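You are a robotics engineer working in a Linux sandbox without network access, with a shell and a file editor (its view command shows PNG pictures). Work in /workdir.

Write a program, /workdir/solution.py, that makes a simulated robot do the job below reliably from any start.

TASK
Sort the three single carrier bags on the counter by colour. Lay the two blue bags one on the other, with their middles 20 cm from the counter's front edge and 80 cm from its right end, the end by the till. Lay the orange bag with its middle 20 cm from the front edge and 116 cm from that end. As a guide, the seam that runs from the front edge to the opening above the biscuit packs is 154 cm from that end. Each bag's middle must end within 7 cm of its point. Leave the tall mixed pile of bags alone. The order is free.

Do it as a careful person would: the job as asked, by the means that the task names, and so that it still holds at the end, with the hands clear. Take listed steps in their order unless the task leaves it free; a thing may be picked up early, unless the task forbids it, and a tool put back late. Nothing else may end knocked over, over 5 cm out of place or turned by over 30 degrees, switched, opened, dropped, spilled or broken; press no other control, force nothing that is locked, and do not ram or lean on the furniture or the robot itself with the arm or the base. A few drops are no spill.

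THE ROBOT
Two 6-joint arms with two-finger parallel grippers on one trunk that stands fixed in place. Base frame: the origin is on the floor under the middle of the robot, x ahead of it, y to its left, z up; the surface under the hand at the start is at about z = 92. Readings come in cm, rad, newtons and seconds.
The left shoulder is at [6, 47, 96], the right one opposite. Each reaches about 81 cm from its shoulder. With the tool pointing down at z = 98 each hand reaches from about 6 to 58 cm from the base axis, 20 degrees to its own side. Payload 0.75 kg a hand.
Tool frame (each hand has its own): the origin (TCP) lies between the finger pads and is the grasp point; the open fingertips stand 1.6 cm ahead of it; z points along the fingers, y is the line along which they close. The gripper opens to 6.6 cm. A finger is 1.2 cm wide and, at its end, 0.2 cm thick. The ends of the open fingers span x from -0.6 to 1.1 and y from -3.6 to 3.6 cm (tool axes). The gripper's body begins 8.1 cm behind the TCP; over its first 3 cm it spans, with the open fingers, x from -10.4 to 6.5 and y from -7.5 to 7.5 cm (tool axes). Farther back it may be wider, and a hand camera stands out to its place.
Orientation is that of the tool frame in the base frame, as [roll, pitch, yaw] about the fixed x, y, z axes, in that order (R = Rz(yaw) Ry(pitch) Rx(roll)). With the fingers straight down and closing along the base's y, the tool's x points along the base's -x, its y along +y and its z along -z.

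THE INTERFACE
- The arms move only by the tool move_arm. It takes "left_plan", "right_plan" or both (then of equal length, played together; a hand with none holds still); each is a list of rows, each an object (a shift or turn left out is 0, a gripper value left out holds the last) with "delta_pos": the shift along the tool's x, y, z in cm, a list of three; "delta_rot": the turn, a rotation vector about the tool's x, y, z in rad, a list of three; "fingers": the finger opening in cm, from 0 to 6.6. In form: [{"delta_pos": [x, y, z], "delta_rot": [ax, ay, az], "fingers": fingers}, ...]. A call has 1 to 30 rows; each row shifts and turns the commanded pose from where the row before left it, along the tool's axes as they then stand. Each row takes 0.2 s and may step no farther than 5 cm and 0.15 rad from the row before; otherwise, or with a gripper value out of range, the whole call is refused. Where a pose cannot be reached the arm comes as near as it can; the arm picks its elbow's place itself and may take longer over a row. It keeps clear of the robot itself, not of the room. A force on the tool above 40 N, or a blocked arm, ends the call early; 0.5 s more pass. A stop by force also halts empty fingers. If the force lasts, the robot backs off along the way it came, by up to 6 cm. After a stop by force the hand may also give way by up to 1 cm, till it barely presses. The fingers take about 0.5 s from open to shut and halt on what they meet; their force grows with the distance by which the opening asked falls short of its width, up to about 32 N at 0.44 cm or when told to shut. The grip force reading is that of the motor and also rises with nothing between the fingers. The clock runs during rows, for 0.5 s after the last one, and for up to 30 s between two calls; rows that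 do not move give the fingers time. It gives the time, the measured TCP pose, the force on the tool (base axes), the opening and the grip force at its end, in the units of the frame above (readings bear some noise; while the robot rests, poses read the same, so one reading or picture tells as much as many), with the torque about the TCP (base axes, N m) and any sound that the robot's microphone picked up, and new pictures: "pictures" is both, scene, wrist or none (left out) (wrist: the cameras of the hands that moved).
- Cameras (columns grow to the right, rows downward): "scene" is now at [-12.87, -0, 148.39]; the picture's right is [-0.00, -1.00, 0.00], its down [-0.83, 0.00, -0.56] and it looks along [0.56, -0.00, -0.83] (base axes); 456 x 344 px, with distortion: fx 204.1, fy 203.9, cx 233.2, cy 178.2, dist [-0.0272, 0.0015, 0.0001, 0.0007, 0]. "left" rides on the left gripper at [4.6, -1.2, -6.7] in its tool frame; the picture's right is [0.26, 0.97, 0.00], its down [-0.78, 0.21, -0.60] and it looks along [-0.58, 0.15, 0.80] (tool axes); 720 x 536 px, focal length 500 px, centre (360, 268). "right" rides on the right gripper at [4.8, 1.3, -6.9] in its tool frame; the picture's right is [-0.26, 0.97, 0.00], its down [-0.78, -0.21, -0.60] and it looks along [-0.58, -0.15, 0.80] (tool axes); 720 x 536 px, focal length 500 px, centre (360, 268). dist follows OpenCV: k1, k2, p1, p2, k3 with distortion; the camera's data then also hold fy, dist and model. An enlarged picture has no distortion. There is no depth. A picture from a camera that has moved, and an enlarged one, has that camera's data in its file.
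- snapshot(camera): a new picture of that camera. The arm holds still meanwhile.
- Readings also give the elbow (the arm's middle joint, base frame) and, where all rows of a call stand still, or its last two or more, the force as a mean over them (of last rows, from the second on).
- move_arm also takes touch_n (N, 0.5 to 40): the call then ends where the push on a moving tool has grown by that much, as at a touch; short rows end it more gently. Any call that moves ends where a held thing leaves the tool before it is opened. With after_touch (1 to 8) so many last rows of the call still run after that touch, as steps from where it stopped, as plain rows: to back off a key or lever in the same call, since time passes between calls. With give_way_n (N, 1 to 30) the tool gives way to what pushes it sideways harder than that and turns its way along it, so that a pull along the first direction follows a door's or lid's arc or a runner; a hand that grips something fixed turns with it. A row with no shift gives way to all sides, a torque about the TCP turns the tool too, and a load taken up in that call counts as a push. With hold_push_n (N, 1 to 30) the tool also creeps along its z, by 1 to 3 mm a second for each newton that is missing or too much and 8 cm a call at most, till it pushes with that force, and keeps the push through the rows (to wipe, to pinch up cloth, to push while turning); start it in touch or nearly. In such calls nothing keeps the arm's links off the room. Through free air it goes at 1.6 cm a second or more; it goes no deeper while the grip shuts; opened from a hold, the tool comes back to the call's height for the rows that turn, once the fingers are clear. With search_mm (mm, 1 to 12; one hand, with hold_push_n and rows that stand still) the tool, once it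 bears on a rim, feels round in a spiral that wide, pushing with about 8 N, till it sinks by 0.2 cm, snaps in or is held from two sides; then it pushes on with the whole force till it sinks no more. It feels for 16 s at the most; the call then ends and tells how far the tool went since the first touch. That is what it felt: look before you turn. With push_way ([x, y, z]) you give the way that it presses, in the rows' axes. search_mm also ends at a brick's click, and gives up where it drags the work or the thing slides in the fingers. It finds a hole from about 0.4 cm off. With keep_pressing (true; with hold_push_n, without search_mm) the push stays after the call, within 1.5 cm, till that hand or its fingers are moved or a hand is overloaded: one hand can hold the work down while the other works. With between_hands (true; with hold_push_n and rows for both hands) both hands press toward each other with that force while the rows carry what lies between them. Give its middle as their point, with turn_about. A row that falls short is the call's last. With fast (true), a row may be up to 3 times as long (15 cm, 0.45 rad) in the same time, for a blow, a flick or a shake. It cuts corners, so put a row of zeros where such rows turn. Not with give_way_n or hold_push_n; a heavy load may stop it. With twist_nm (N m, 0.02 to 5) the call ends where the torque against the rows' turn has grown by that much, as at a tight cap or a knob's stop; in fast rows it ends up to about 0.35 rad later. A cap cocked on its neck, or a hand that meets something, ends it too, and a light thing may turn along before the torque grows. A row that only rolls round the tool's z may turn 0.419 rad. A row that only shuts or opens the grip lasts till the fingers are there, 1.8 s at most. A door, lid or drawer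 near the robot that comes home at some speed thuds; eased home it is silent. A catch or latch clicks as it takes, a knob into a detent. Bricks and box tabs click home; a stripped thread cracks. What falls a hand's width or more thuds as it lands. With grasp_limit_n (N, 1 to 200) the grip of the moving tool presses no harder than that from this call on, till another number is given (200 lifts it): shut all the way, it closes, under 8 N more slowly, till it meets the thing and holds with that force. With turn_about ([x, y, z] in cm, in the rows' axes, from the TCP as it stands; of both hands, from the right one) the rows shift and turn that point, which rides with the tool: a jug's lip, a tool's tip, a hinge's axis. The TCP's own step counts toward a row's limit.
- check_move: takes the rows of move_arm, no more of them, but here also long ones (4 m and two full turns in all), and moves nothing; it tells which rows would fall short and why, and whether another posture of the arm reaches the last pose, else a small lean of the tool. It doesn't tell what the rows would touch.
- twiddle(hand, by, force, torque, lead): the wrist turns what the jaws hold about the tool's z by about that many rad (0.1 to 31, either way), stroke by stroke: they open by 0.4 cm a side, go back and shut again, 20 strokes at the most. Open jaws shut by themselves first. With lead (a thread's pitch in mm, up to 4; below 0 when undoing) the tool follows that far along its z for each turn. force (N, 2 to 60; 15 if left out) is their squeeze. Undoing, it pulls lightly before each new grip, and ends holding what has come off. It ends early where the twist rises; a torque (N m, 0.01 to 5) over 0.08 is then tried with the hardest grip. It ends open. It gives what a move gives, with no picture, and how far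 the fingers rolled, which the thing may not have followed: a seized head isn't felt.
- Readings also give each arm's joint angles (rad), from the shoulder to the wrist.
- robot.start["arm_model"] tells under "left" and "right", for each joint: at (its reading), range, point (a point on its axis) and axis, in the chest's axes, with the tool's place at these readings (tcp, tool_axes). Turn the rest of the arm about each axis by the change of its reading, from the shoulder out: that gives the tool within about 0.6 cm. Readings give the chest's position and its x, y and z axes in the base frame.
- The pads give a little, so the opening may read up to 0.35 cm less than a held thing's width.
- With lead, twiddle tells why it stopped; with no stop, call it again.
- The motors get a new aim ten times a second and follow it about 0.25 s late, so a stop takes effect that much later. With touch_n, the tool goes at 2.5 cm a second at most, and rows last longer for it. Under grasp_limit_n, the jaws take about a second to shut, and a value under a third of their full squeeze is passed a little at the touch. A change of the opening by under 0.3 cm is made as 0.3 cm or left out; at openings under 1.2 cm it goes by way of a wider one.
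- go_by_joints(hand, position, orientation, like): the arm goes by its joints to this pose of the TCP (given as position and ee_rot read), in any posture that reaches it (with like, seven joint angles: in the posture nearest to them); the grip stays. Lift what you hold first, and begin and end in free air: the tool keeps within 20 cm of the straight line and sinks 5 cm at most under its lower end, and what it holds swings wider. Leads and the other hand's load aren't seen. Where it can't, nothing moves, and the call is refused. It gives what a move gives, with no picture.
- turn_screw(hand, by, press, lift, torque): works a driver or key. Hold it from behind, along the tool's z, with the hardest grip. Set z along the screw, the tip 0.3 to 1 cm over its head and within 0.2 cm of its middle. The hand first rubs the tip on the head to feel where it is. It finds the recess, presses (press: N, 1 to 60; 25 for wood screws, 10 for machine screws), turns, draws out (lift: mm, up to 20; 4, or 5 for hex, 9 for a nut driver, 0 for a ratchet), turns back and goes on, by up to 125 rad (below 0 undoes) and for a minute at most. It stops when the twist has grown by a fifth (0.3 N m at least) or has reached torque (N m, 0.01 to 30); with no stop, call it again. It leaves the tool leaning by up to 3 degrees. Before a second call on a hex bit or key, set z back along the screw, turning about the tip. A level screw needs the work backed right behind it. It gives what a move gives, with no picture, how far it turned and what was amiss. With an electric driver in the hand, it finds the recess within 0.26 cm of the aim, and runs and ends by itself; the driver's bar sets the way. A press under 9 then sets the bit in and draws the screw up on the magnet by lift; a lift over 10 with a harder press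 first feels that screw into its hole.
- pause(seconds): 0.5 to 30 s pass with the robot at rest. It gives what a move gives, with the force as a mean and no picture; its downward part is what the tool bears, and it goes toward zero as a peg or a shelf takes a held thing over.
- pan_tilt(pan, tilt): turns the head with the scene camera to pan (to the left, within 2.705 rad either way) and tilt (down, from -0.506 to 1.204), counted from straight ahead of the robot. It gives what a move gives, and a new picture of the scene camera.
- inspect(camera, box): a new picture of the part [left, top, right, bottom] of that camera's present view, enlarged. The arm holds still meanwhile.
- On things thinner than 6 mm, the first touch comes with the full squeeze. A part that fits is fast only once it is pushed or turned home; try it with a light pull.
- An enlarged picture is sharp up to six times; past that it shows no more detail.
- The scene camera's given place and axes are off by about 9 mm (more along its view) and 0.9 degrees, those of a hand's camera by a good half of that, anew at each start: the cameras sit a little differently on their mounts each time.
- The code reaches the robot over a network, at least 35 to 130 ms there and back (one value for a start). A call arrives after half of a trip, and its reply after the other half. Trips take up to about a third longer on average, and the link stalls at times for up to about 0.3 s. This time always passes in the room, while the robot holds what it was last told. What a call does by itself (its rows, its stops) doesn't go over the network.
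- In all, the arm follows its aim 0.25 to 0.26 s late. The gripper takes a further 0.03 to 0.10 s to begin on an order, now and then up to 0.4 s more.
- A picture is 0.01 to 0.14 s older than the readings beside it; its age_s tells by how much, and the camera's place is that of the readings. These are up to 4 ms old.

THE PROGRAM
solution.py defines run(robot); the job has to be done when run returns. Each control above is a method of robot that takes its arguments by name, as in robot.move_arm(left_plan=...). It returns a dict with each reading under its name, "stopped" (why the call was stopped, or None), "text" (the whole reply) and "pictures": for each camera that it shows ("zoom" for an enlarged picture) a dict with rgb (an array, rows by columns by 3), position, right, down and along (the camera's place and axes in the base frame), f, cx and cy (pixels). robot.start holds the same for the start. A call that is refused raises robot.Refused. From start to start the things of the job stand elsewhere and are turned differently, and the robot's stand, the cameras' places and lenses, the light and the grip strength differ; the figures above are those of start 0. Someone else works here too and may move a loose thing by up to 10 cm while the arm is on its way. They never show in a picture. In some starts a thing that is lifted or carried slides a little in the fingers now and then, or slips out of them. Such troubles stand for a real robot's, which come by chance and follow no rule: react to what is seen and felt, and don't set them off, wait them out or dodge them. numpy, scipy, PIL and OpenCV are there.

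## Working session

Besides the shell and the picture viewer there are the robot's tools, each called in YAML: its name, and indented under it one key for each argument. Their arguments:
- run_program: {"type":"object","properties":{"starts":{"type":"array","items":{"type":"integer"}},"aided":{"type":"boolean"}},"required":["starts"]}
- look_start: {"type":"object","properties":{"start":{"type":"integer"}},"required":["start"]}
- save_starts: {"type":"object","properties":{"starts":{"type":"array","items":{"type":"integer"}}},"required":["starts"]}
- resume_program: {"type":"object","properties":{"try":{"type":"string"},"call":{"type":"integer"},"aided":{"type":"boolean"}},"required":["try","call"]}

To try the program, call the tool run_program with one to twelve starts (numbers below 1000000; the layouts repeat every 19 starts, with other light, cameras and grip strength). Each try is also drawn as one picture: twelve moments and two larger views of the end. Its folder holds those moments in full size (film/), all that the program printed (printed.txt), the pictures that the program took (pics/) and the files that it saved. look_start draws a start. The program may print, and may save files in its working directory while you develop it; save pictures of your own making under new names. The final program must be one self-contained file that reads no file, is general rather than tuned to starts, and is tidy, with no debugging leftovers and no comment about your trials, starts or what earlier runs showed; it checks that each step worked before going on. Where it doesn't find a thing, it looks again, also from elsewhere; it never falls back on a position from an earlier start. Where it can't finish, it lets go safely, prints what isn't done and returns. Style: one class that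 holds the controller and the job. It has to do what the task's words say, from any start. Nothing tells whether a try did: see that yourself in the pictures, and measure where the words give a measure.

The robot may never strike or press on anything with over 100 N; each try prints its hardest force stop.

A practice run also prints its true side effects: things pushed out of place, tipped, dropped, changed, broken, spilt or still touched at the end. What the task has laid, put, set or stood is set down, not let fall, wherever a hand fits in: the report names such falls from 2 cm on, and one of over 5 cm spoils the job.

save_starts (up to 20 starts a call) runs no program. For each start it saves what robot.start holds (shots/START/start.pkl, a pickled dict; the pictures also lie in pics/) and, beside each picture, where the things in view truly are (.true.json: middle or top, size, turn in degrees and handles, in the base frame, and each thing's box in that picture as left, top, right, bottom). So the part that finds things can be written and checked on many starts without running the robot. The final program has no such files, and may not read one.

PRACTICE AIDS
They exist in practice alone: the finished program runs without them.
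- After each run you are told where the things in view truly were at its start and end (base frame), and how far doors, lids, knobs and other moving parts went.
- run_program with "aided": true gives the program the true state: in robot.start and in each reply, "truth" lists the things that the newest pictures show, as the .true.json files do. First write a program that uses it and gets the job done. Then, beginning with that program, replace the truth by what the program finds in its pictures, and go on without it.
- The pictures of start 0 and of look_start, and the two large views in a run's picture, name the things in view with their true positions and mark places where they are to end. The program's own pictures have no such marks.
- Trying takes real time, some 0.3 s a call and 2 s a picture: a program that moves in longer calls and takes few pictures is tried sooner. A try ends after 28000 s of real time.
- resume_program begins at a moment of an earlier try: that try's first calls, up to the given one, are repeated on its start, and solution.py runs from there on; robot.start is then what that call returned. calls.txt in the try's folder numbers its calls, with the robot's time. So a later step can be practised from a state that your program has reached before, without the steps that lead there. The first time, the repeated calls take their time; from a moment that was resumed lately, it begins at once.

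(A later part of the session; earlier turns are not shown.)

View /workdir/runs/037_start310/film.png

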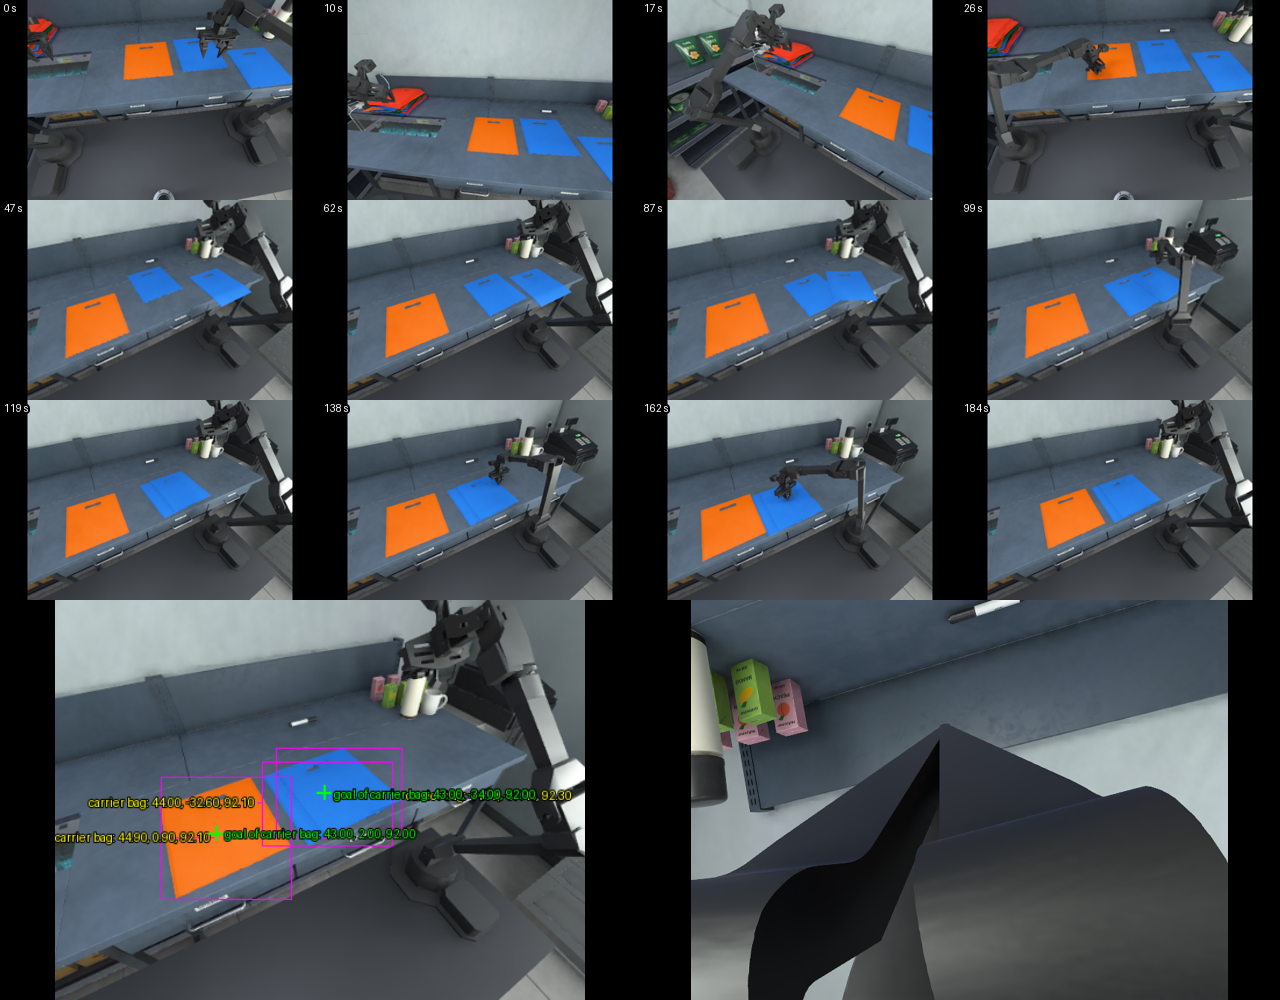

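run_program:
  starts: [312,313,314,315,316,317,318,319,320,321,322,323]

```text
start 312: the program ran to its end; ended at 189 s after 97 calls; force stops 0; side effects: none; picture: runs/038_start312/film.png
truly, at the start (base frame, cm): carrier bag middle [58.0, -4.0, 92.1], its own corners [[39.4, 10.7, 92.1], [39.4, -18.8, 92.1], [73.4, -18.8, 92.1], [73.4, 10.7, 92.1]], 100% lying open; packing counter top [64.0, -42.5, 92.0], turned -90.0 degrees; carrier bag middle [60.0, -39.0, 92.1], its own corners [[41.1, -24.6, 92.1], [41.6, -54.1, 92.1], [75.6, -53.5, 92.1], [75.1, -24.0, 92.1]], 100% lying open; carrier bag middle [43.0, -74.0, 92.1], its own corners [[24.0, -59.8, 92.1], [24.8, -89.3, 92.1], [58.8, -88.3, 92.1], [58.0, -58.8, 92.1]], 100% lying open; stationery drawer middle [34.2, -41.5, 82.8], slid to 0.0 (shut 0.0, open 25.0)
truly, at the end (base frame, cm): carrier bag middle [44.3, -4.2, 92.1], its own corners [[25.6, 10.4, 92.1], [25.7, -19.1, 92.1], [59.7, -18.9, 92.1], [59.6, 10.6, 92.1]], 100% lying open; packing counter top [64.0, -42.5, 92.0], turned -90.0 degrees; carrier bag middle [43.7, -36.9, 92.1], its own corners [[24.2, -23.4, 92.1], [26.2, -52.9, 92.1], [60.1, -50.5, 92.1], [58.0, -21.2, 92.1]], 100% lying open; carrier bag middle [44.5, -41.8, 92.3], its own corners [[24.8, -28.6, 92.3], [27.0, -57.8, 92.1], [60.9, -55.3, 92.1], [58.7, -25.9, 92.3]], 100% lying open
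truly, parts that move: stationery drawer slides from 0 (shut) to 250 (open) mm: 0 at the start, 0 to 0 on the way, 0 at the end; spares drawer slides from 0 (shut) to 250 (open) mm: 0 at the start, 0 to 0 on the way, 0 at the end; cleaning drawer slides from 0 (shut) to 250 (open) mm: 0 at the start, 0 to 0 on the way, 0 at the end
Done: the blue bags lie stacked in their place and the orange bag in its own.

start 313: the program ran to its end; ended at 197 s after 104 calls; force stops 0; side effects: none; picture: runs/038_start313/film.png
truly, at the start (base frame, cm): carrier bag middle [58.0, 1.0, 92.1], its own corners [[39.4, 15.7, 92.1], [39.4, -13.8, 92.1], [73.4, -13.8, 92.1], [73.4, 15.7, 92.1]], 100% lying open; packing counter top [64.0, -37.5, 92.0], turned -90.0 degrees; carrier bag middle [60.0, -34.0, 92.1], its own corners [[41.1, -19.6, 92.1], [41.6, -49.1, 92.1], [75.6, -48.5, 92.1], [75.1, -19.0, 92.1]], 100% lying open; carrier bag middle [43.0, -69.0, 92.1], its own corners [[24.0, -54.8, 92.1], [24.8, -84.3, 92.1], [58.8, -83.3, 92.1], [58.0, -53.8, 92.1]], 100% lying open; spares drawer middle [34.2, 9.0, 82.8], slid to 0.0 (shut 0.0, open 25.0); stationery drawer middle [34.2, -36.5, 82.8], slid to 0.0 (shut 0.0, open 25.0)
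truly, at the end (base frame, cm): carrier bag middle [45.3, 1.2, 92.1], its own corners [[26.2, 15.3, 92.1], [27.2, -14.2, 92.1], [61.1, -13.1, 92.1], [60.2, 16.4, 92.1]], 100% lying open; packing counter top [64.0, -37.5, 92.0], turned -90.0 degrees; carrier bag middle [43.4, -32.0, 92.1], its own corners [[24.1, -18.3, 92.1], [25.6, -47.7, 92.1], [59.6, -45.9, 92.1], [58.0, -16.7, 92.1]], 100% lying open; carrier bag middle [44.5, -36.9, 92.3], its own corners [[25.5, -22.8, 92.3], [26.4, -52.0, 92.1], [59.9, -51.1, 92.1], [59.5, -21.7, 92.3]], 100% lying open
truly, parts that move: spares drawer slides from 0 (shut) to 250 (open) mm: 0 at the start, 0 to 0 on the way, 0 at the end; stationery drawer slides from 0 (shut) to 250 (open) mm: 0 at the start, 0 to 0 on the way, 0 at the end; cleaning drawer slides from 0 (shut) to 250 (open) mm: 0 at the start, 0 to 0 on the way, 0 at the end
Done: the blue bags lie stacked in their place and the orange bag in its own.

start 314: the program ran to its end; ended at 188 s after 97 calls; force stops 0; side effects: none; picture: runs/038_start314/film.png
truly, at the start (base frame, cm): carrier bag middle [58.0, 1.0, 92.1], its own corners [[39.4, 15.7, 92.1], [39.4, -13.7, 92.1], [73.4, -13.8, 92.1], [73.4, 15.7, 92.1]], 100% lying open; packing counter top [64.0, -37.5, 92.0], turned -90.0 degrees; carrier bag middle [60.0, -34.0, 92.1], its own corners [[41.1, -19.6, 92.1], [41.7, -49.1, 92.1], [75.6, -48.5, 92.1], [75.1, -19.0, 92.1]], 100% lying open; carrier bag middle [43.0, -69.0, 92.1], its own corners [[24.0, -54.8, 92.1], [24.8, -84.3, 92.1], [58.8, -83.3, 92.1], [58.0, -53.8, 92.1]], 100% lying open; stationery drawer middle [34.2, -36.5, 82.8], slid to 0.0 (shut 0.0, open 25.0)
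truly, at the end (base frame, cm): carrier bag middle [44.2, 0.8, 92.1], its own corners [[26.0, 16.1, 92.1], [25.2, -13.4, 92.1], [59.1, -14.4, 92.1], [59.9, 15.1, 92.1]], 100% lying open; packing counter top [64.0, -37.5, 92.0], turned -90.0 degrees; carrier bag middle [44.6, -32.4, 92.1], its own corners [[27.2, -16.4, 92.1], [24.9, -45.7, 92.1], [58.8, -48.3, 92.1], [61.0, -18.9, 92.1]], 100% lying open; carrier bag middle [43.8, -37.1, 92.3], its own corners [[26.1, -21.4, 92.3], [24.5, -50.7, 92.1], [57.9, -52.7, 92.2], [60.0, -23.3, 92.3]], 100% lying open
truly, parts that move: stationery drawer slides from 0 (shut) to 250 (open) mm: 0 at the start, 0 to 0 on the way, 0 at the end; spares drawer slides from 0 (shut) to 250 (open) mm: 0 at the start, 0 to 0 on the way, 0 at the end; cleaning drawer slides from 0 (shut) to 250 (open) mm: 0 at the start, 0 to 0 on the way, 0 at the end
Done: the blue bags lie stacked in their place and the orange bag in its own.

start 315: the program ran to its end; ended at 185 s after 97 calls; force stops 0; side effects: none; picture: runs/038_start315/film.png
truly, at the start (base frame, cm): carrier bag middle [63.0, 1.0, 92.1], its own corners [[44.4, 15.7, 92.1], [44.4, -13.8, 92.1], [78.4, -13.8, 92.1], [78.4, 15.7, 92.1]], 100% lying open; packing counter top [69.0, -37.5, 92.0], turned -90.0 degrees; carrier bag middle [65.0, -34.0, 92.1], its own corners [[46.1, -19.6, 92.1], [46.6, -49.1, 92.1], [80.6, -48.5, 92.1], [80.1, -19.0, 92.1]], 100% lying open; carrier bag middle [48.0, -69.0, 92.1], its own corners [[29.0, -54.8, 92.1], [29.8, -84.3, 92.1], [63.8, -83.3, 92.1], [63.0, -53.8, 92.1]], 100% lying open; spares drawer middle [39.2, 9.0, 82.8], slid to 0.0 (shut 0.0, open 25.0); stationery drawer middle [39.2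, -36.5, 82.8], slid to 0.0 (shut 0.0, open 25.0)
truly, at the end (base frame, cm): carrier bag middle [49.5, 1.1, 92.1], its own corners [[31.0, 16.1, 92.1], [30.7, -13.4, 92.1], [64.7, -13.8, 92.1], [65.0, 15.7, 92.1]], 100% lying open; packing counter top [69.0, -37.5, 92.0], turned -90.0 degrees; carrier bag middle [49.7, -32.4, 92.1], its own corners [[31.4, -17.3, 92.1], [30.8, -46.8, 92.1], [64.7, -47.5, 92.1], [65.4, -18.0, 92.1]], 100% lying open; carrier bag middle [49.4, -35.8, 92.3], its own corners [[31.2, -20.6, 92.3], [30.4, -49.8, 92.2], [64.4, -51.0, 92.2], [65.2, -21.5, 92.3]], 100% lying open
truly, parts that move: spares drawer slides from 0 (shut) to 250 (open) mm: 0 at the start, 0 to 0 on the way, 0 at the end; stationery drawer slides from 0 (shut) to 250 (open) mm: 0 at the start, 0 to 0 on the way, 0 at the end; cleaning drawer slides from 0 (shut) to 250 (open) mm: 0 at the start, 0 to 0 on the way, 0 at the end
Done: the blue bags lie stacked in their place and the orange bag in its own.

start 316: the program ran to its end; ended at 185 s after 97 calls; force stops 0; side effects: none; picture: runs/038_start316/film.png
truly, at the start (base frame, cm): carrier bag middle [63.0, 1.0, 92.1], its own corners [[44.4, 15.7, 92.1], [44.4, -13.8, 92.1], [78.4, -13.8, 92.1], [78.4, 15.7, 92.1]], 100% lying open; packing counter top [69.0, -37.5, 92.0], turned -90.0 degrees; carrier bag middle [65.0, -34.0, 92.1], its own corners [[46.1, -19.6, 92.1], [46.6, -49.1, 92.1], [80.6, -48.5, 92.1], [80.1, -19.0, 92.1]], 100% lying open; carrier bag middle [48.0, -69.0, 92.1], its own corners [[29.0, -54.8, 92.1], [29.8, -84.3, 92.1], [63.8, -83.3, 92.1], [63.0, -53.8, 92.1]], 100% lying open; stationery drawer middle [39.2, -36.5, 82.8], slid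 to 0.0 (shut 0.0, open 25.0); spares drawer middle [39.2, 9.0, 82.8], slid to 0.0 (shut 0.0, open 25.0)
truly, at the end (base frame, cm): carrier bag middle [50.7, 1.0, 92.1], its own corners [[31.3, 14.8, 92.1], [32.9, -14.7, 92.1], [66.9, -12.9, 92.1], [65.3, 16.6, 92.1]], 100% lying open; packing counter top [69.0, -37.5, 92.0], turned -90.0 degrees; carrier bag middle [49.5, -32.4, 92.1], its own corners [[31.1, -17.5, 92.1], [30.8, -47.0, 92.1], [64.8, -47.3, 92.1], [65.1, -17.8, 92.1]], 100% lying open; carrier bag middle [49.2, -37.3, 92.3], its own corners [[30.1, -23.2, 92.3], [31.2, -52.4, 92.1], [64.9, -51.6, 92.2], [64.1, -22.1, 92.3]], 100% lying open
truly, parts that move: stationery drawer slides from 0 (shut) to 250 (open) mm: 0 at the start, 0 to 0 on the way, 0 at the end; spares drawer slides from 0 (shut) to 250 (open) mm: 0 at the start, 0 to 0 on the way, 0 at the end; cleaning drawer slides from 0 (shut) to 250 (open) mm: 0 at the start, 0 to 0 on the way, 0 at the end
Done: the blue bags lie stacked in their place and the orange bag in its own.

start 317: the program ran to its end; ended at 183 s after 97 calls; force stops 0; side effects: none; picture: runs/038_start317/film.png
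truly, at the start (base frame, cm): carrier bag middle [63.0, 1.0, 92.1], its own corners [[44.4, 15.7, 92.1], [44.4, -13.8, 92.1], [78.4, -13.8, 92.1], [78.4, 15.7, 92.1]], 100% lying open; packing counter top [69.0, -37.5, 92.0], turned -90.0 degrees; carrier bag middle [65.0, -34.0, 92.1], its own corners [[46.1, -19.6, 92.1], [46.6, -49.1, 92.1], [80.6, -48.5, 92.1], [80.1, -19.0, 92.1]], 100% lying open; carrier bag middle [48.0, -69.0, 92.1], its own corners [[29.0, -54.8, 92.1], [29.8, -84.3, 92.1], [63.8, -83.3, 92.1], [63.0, -53.8, 92.1]], 100% lying open; stationery drawer middle [39.2, -36.5, 82.8], slid to 0.0 (shut 0.0, open 25.0); spares drawer middle [39.2, 9.0, 82.8], slid to 0.0 (shut 0.0, open 25.0)
truly, at the end (base frame, cm): carrier bag middle [49.8, 1.2, 92.1], its own corners [[31.0, 15.7, 92.1], [31.3, -13.8, 92.1], [65.3, -13.4, 92.1], [65.0, 16.1, 92.1]], 100% lying open; packing counter top [69.0, -37.5, 92.0], turned -90.0 degrees; carrier bag middle [49.5, -32.2, 92.1], its own corners [[31.4, -16.9, 92.1], [30.5, -46.3, 92.1], [64.4, -47.5, 92.1], [65.4, -18.0, 92.1]], 100% lying open; carrier bag middle [49.4, -37.0, 92.3], its own corners [[30.8, -22.3, 92.3], [30.8, -51.6, 92.1], [64.6, -51.8, 92.2], [64.8, -22.3, 92.3]], 100% lying open
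truly, parts that move: stationery drawer slides from 0 (shut) to 250 (open) mm: 0 at the start, 0 to 0 on the way, 0 at the end; spares drawer slides from 0 (shut) to 250 (open) mm: 0 at the start, 0 to 0 on the way, 0 at the end; cleaning drawer slides from 0 (shut) to 250 (open) mm: 0 at the start, 0 to 0 on the way, 0 at the end
Done: the blue bags lie stacked in their place and the orange bag in its own.

start 318: the program ran to its end; ended at 185 s after 98 calls; force stops 0; side effects: none; picture: runs/038_start318/film.png
truly, at the start (base frame, cm): carrier bag middle [58.0, 1.0, 92.1], its own corners [[39.4, 15.7, 92.1], [39.4, -13.7, 92.1], [73.4, -13.8, 92.1], [73.4, 15.7, 92.1]], 100% lying open; packing counter top [64.0, -37.5, 92.0], turned -90.0 degrees; carrier bag middle [60.0, -34.0, 92.1], its own corners [[41.1, -19.6, 92.1], [41.7, -49.1, 92.1], [75.6, -48.5, 92.1], [75.1, -19.0, 92.1]], 100% lying open; carrier bag middle [43.0, -69.0, 92.1], its own corners [[24.0, -54.8, 92.1], [24.8, -84.3, 92.1], [58.8, -83.3, 92.1], [58.0, -53.8, 92.1]], 100% lying open; spares drawer middle [34.2, 9.0, 82.8], slid to 0.0 (shut 0.0, open 25.0); stationery drawer middle [34.2, -36.5, 82.8], slid to 0.0 (shut 0.0, open 25.0)
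truly, at the end (base frame, cm): carrier bag middle [44.2, 1.3, 92.1], its own corners [[26.8, 17.4, 92.1], [24.5, -12.0, 92.1], [58.4, -14.6, 92.1], [60.7, 14.8, 92.1]], 100% lying open; packing counter top [64.0, -37.5, 92.0], turned -90.0 degrees; carrier bag middle [44.4, -32.0, 92.1], its own corners [[26.8, -16.0, 92.1], [24.8, -45.4, 92.1], [58.7, -47.8, 92.1], [60.8, -18.3, 92.1]], 100% lying open; carrier bag middle [43.9, -37.0, 92.3], its own corners [[26.3, -21.1, 92.3], [24.4, -50.3, 92.1], [58.3, -52.7, 92.1], [60.3, -23.3, 92.3]], 100% lying open
truly, parts that move: spares drawer slides from 0 (shut) to 250 (open) mm: 0 at the start, 0 to 0 on the way, 0 at the end; stationery drawer slides from 0 (shut) to 250 (open) mm: 0 at the start, 0 to 0 on the way, 0 at the end; cleaning drawer slides from 0 (shut) to 250 (open) mm: 0 at the start, 0 to 0 on the way, 0 at the end
Done: the blue bags lie stacked in their place and the orange bag in its own.

start 319: the program ran to its end; ended at 32 s after 25 calls; force stops 0; side effects: none; picture: runs/038_start319/film.png
truly, at the start (base frame, cm): carrier bag middle [63.0, 6.0, 92.1], its own corners [[44.4, 20.7, 92.1], [44.4, -8.7, 92.1], [78.4, -8.8, 92.1], [78.4, 20.7, 92.1]], 100% lying open; packing counter top [69.0, -32.5, 92.0], turned -90.0 degrees; carrier bag middle [65.0, -29.0, 92.1], its own corners [[46.1, -14.6, 92.1], [46.7, -44.1, 92.1], [80.6, -43.5, 92.1], [80.1, -14.0, 92.1]], 100% lying open; carrier bag middle [48.0, -64.0, 92.1], its own corners [[29.0, -49.8, 92.1], [29.8, -79.3, 92.1], [63.8, -78.3, 92.1], [63.0, -48.8, 92.1]], 100% lying open; spares drawer middle [39.2, 14.0, 82.8], slid to 0.0 (shut 0.0, open 25.0); stationery drawer middle [39.2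, -31.5, 82.8], slid to 0.0 (shut 0.0, open 25.0)
truly, at the end (base frame, cm): carrier bag middle [63.0, 6.0, 92.1], its own corners [[44.4, 20.7, 92.1], [44.4, -8.7, 92.1], [78.4, -8.8, 92.1], [78.4, 20.7, 92.1]], 100% lying open; packing counter top [69.0, -32.5, 92.0], turned -90.0 degrees; carrier bag middle [65.0, -29.0, 92.1], its own corners [[46.1, -14.6, 92.1], [46.7, -44.1, 92.1], [80.6, -43.5, 92.1], [80.1, -14.0, 92.1]], 100% lying open; carrier bag middle [48.0, -64.0, 92.1], its own corners [[29.0, -49.8, 92.1], [29.8, -79.3, 92.1], [63.8, -78.3, 92.1], [63.0, -48.8, 92.1]], 100% lying open
truly, parts that move: spares drawer slides from 0 (shut) to 250 (open) mm: 0 at the start, 0 to 0 on the way, 0 at the end; stationery drawer slides from 0 (shut) to 250 (open) mm: 0 at the start, 0 to 0 on the way, 0 at the end
The bags are not sorted: the counter's front edge and seam can't be found.

start 320: the program ran to its end; ended at 204 s after 104 calls; force stops 0; side effects: none; picture: runs/038_start320/film.png
truly, at the start (base frame, cm): carrier bag middle [58.0, 1.0, 92.1], its own corners [[39.4, 15.7, 92.1], [39.4, -13.7, 92.1], [73.4, -13.8, 92.1], [73.4, 15.7, 92.1]], 100% lying open; packing counter top [64.0, -37.5, 92.0], turned -90.0 degrees; carrier bag middle [60.0, -34.0, 92.1], its own corners [[41.1, -19.6, 92.1], [41.7, -49.1, 92.1], [75.6, -48.5, 92.1], [75.1, -19.0, 92.1]], 100% lying open; carrier bag middle [43.0, -69.0, 92.1], its own corners [[24.0, -54.8, 92.1], [24.8, -84.3, 92.1], [58.8, -83.3, 92.1], [58.0, -53.8, 92.1]], 100% lying open; stationery drawer middle [34.2, -36.5, 82.8], slid to 0.0 (shut 0.0, open 25.0)
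truly, at the end (base frame, cm): carrier bag middle [43.6, 1.8, 92.1], its own corners [[23.8, 14.8, 92.1], [26.4, -14.6, 92.1], [60.3, -11.5, 92.1], [57.6, 17.9, 92.1]], 100% lying open; packing counter top [64.0, -37.5, 92.0], turned -90.0 degrees; carrier bag middle [44.1, -32.9, 92.1], its own corners [[25.3, -18.4, 92.1], [25.8, -47.9, 92.1], [59.5, -47.5, 92.1], [59.3, -18.0, 92.1]], 100% lying open; carrier bag middle [44.1, -35.4, 92.3], its own corners [[25.5, -20.7, 92.3], [25.5, -50.1, 92.3], [59.4, -50.1, 92.3], [59.5, -20.6, 92.3]], 100% lying open
truly, parts that move: stationery drawer slides from 0 (shut) to 250 (open) mm: 0 at the start, 0 to 0 on the way, 0 at the end; spares drawer slides from 0 (shut) to 250 (open) mm: 0 at the start, 0 to 0 on the way, 0 at the end; cleaning drawer slides from 0 (shut) to 250 (open) mm: 0 at the start, 0 to 0 on the way, 0 at the end
Done: the blue bags lie stacked in their place and the orange bag in its own.

start 321: the program ran to its end; ended at 183 s after 98 calls; force stops 0; side effects: none; picture: runs/038_start321/film.png
truly, at the start (base frame, cm): carrier bag middle [58.0, -4.0, 92.1], its own corners [[39.4, 10.7, 92.1], [39.4, -18.7, 92.1], [73.4, -18.8, 92.1], [73.4, 10.7, 92.1]], 100% lying open; packing counter top [64.0, -42.5, 92.0], turned -90.0 degrees; carrier bag middle [60.0, -39.0, 92.1], its own corners [[41.1, -24.6, 92.1], [41.7, -54.1, 92.1], [75.6, -53.5, 92.1], [75.1, -24.0, 92.1]], 100% lying open; carrier bag middle [43.0, -74.0, 92.1], its own corners [[24.0, -59.8, 92.1], [24.8, -89.3, 92.1], [58.8, -88.3, 92.1], [58.0, -58.8, 92.1]], 100% lying open; stationery drawer middle [34.2, -41.5, 82.8], slid to 0.0 (shut 0.0, open 25.0)
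truly, at the end (base frame, cm): carrier bag middle [45.2, -3.9, 92.1], its own corners [[26.3, 10.5, 92.1], [26.9, -19.0, 92.1], [60.8, -18.3, 92.1], [60.3, 11.2, 92.1]], 100% lying open; packing counter top [64.0, -42.5, 92.0], turned -90.0 degrees; carrier bag middle [44.4, -38.1, 92.1], its own corners [[25.7, -23.5, 92.1], [26.1, -53.0, 92.1], [59.8, -52.8, 92.1], [59.7, -23.2, 92.1]], 100% lying open; carrier bag middle [44.4, -40.9, 92.3], its own corners [[25.6, -26.6, 92.3], [25.8, -55.5, 92.3], [59.4, -55.5, 92.3], [59.6, -26.1, 92.3]], 100% lying open
truly, parts that move: stationery drawer slides from 0 (shut) to 250 (open) mm: 0 at the start, 0 to 0 on the way, 0 at the end; spares drawer slides from 0 (shut) to 250 (open) mm: 0 at the start, 0 to 0 on the way, 0 at the end; cleaning drawer slides from 0 (shut) to 250 (open) mm: 0 at the start, 0 to 0 on the way, 0 at the end
Done: the blue bags lie stacked in their place and the orange bag in its own.

start 322: the program ran to its end; ended at 190 s after 97 calls; force stops 0; side effects: none; picture: runs/038_start322/film.png
truly, at the start (base frame, cm): carrier bag middle [58.0, 1.0, 92.1], its own corners [[39.4, 15.7, 92.1], [39.4, -13.8, 92.1], [73.4, -13.8, 92.1], [73.4, 15.7, 92.1]], 100% lying open; packing counter top [64.0, -37.5, 92.0], turned -90.0 degrees; carrier bag middle [60.0, -34.0, 92.1], its own corners [[41.1, -19.6, 92.1], [41.6, -49.1, 92.1], [75.6, -48.5, 92.1], [75.1, -19.0, 92.1]], 100% lying open; carrier bag middle [43.0, -69.0, 92.1], its own corners [[24.0, -54.8, 92.1], [24.8, -84.3, 92.1], [58.8, -83.3, 92.1], [58.0, -53.8, 92.1]], 100% lying open; spares drawer middle [34.2, 9.0, 82.8], slid to 0.0 (shut 0.0, open 25.0); stationery drawer middle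 [34.2, -36.5, 82.8], slid to 0.0 (shut 0.0, open 25.0)
truly, at the end (base frame, cm): carrier bag middle [44.1, 1.3, 92.1], its own corners [[26.2, 16.9, 92.1], [24.8, -12.6, 92.1], [58.8, -14.2, 92.1], [60.1, 15.3, 92.1]], 100% lying open; packing counter top [64.0, -37.5, 92.0], turned -90.0 degrees; carrier bag middle [44.2, -32.2, 92.1], its own corners [[24.9, -18.3, 92.1], [26.3, -47.8, 92.1], [60.2, -46.2, 92.1], [58.9, -16.7, 92.1]], 100% lying open; carrier bag middle [44.8, -37.1, 92.3], its own corners [[25.4, -23.6, 92.3], [26.9, -52.7, 92.1], [60.9, -51.1, 92.1], [59.3, -21.6, 92.3]], 100% lying open
truly, parts that move: spares drawer slides from 0 (shut) to 250 (open) mm: 0 at the start, 0 to 0 on the way, 0 at the end; stationery drawer slides from 0 (shut) to 250 (open) mm: 0 at the start, 0 to 0 on the way, 0 at the end; cleaning drawer slides from 0 (shut) to 250 (open) mm: 0 at the start, 0 to 0 on the way, 0 at the end
Done: the blue bags lie stacked in their place and the orange bag in its own.

start 323: the program ran to its end; ended at 191 s after 97 calls; force stops 0; side effects: none; picture: runs/038_start323/film.png
truly, at the start (base frame, cm): carrier bag middle [58.0, 6.0, 92.1], its own corners [[39.4, 20.7, 92.1], [39.4, -8.8, 92.1], [73.4, -8.8, 92.1], [73.4, 20.7, 92.1]], 100% lying open; packing counter top [64.0, -32.5, 92.0], turned -90.0 degrees; carrier bag middle [60.0, -29.0, 92.1], its own corners [[41.1, -14.6, 92.1], [41.6, -44.1, 92.1], [75.6, -43.5, 92.1], [75.1, -14.0, 92.1]], 100% lying open; carrier bag middle [43.0, -64.0, 92.1], its own corners [[24.0, -49.8, 92.1], [24.8, -79.3, 92.1], [58.8, -78.3, 92.1], [58.0, -48.8, 92.1]], 100% lying open; spares drawer middle [34.2, 14.0, 82.8], slid to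 0.0 (shut 0.0, open 25.0); stationery drawer middle [34.2, -31.5, 82.8], slid to 0.0 (shut 0.0, open 25.0)
truly, at the end (base frame, cm): carrier bag middle [44.7, 5.9, 92.1], its own corners [[26.3, 20.9, 92.1], [25.9, -8.6, 92.1], [59.8, -9.1, 92.1], [60.3, 20.4, 92.1]], 100% lying open; packing counter top [64.0, -32.5, 92.0], turned -90.0 degrees; carrier bag middle [44.1, -26.9, 92.1], its own corners [[25.4, -12.3, 92.1], [25.6, -41.8, 92.1], [59.6, -41.6, 92.1], [59.4, -12.1, 92.1]], 100% lying open; carrier bag middle [44.2, -31.7, 92.3], its own corners [[25.0, -17.8, 92.3], [26.3, -47.2, 92.1], [60.1, -45.9, 92.2], [58.9, -16.4, 92.3]], 100% lying open
truly, parts that move: spares drawer slides from 0 (shut) to 250 (open) mm: 0 at the start, 0 to 0 on the way, 0 at the end; stationery drawer slides from 0 (shut) to 250 (open) mm: 0 at the start, 0 to 0 on the way, 0 at the end; cleaning drawer slides from 0 (shut) to 250 (open) mm: 0 at the start, 0 to 0 on the way, 0 at the end
Done: the blue bags lie stacked in their place and the orange bag in its own.
```

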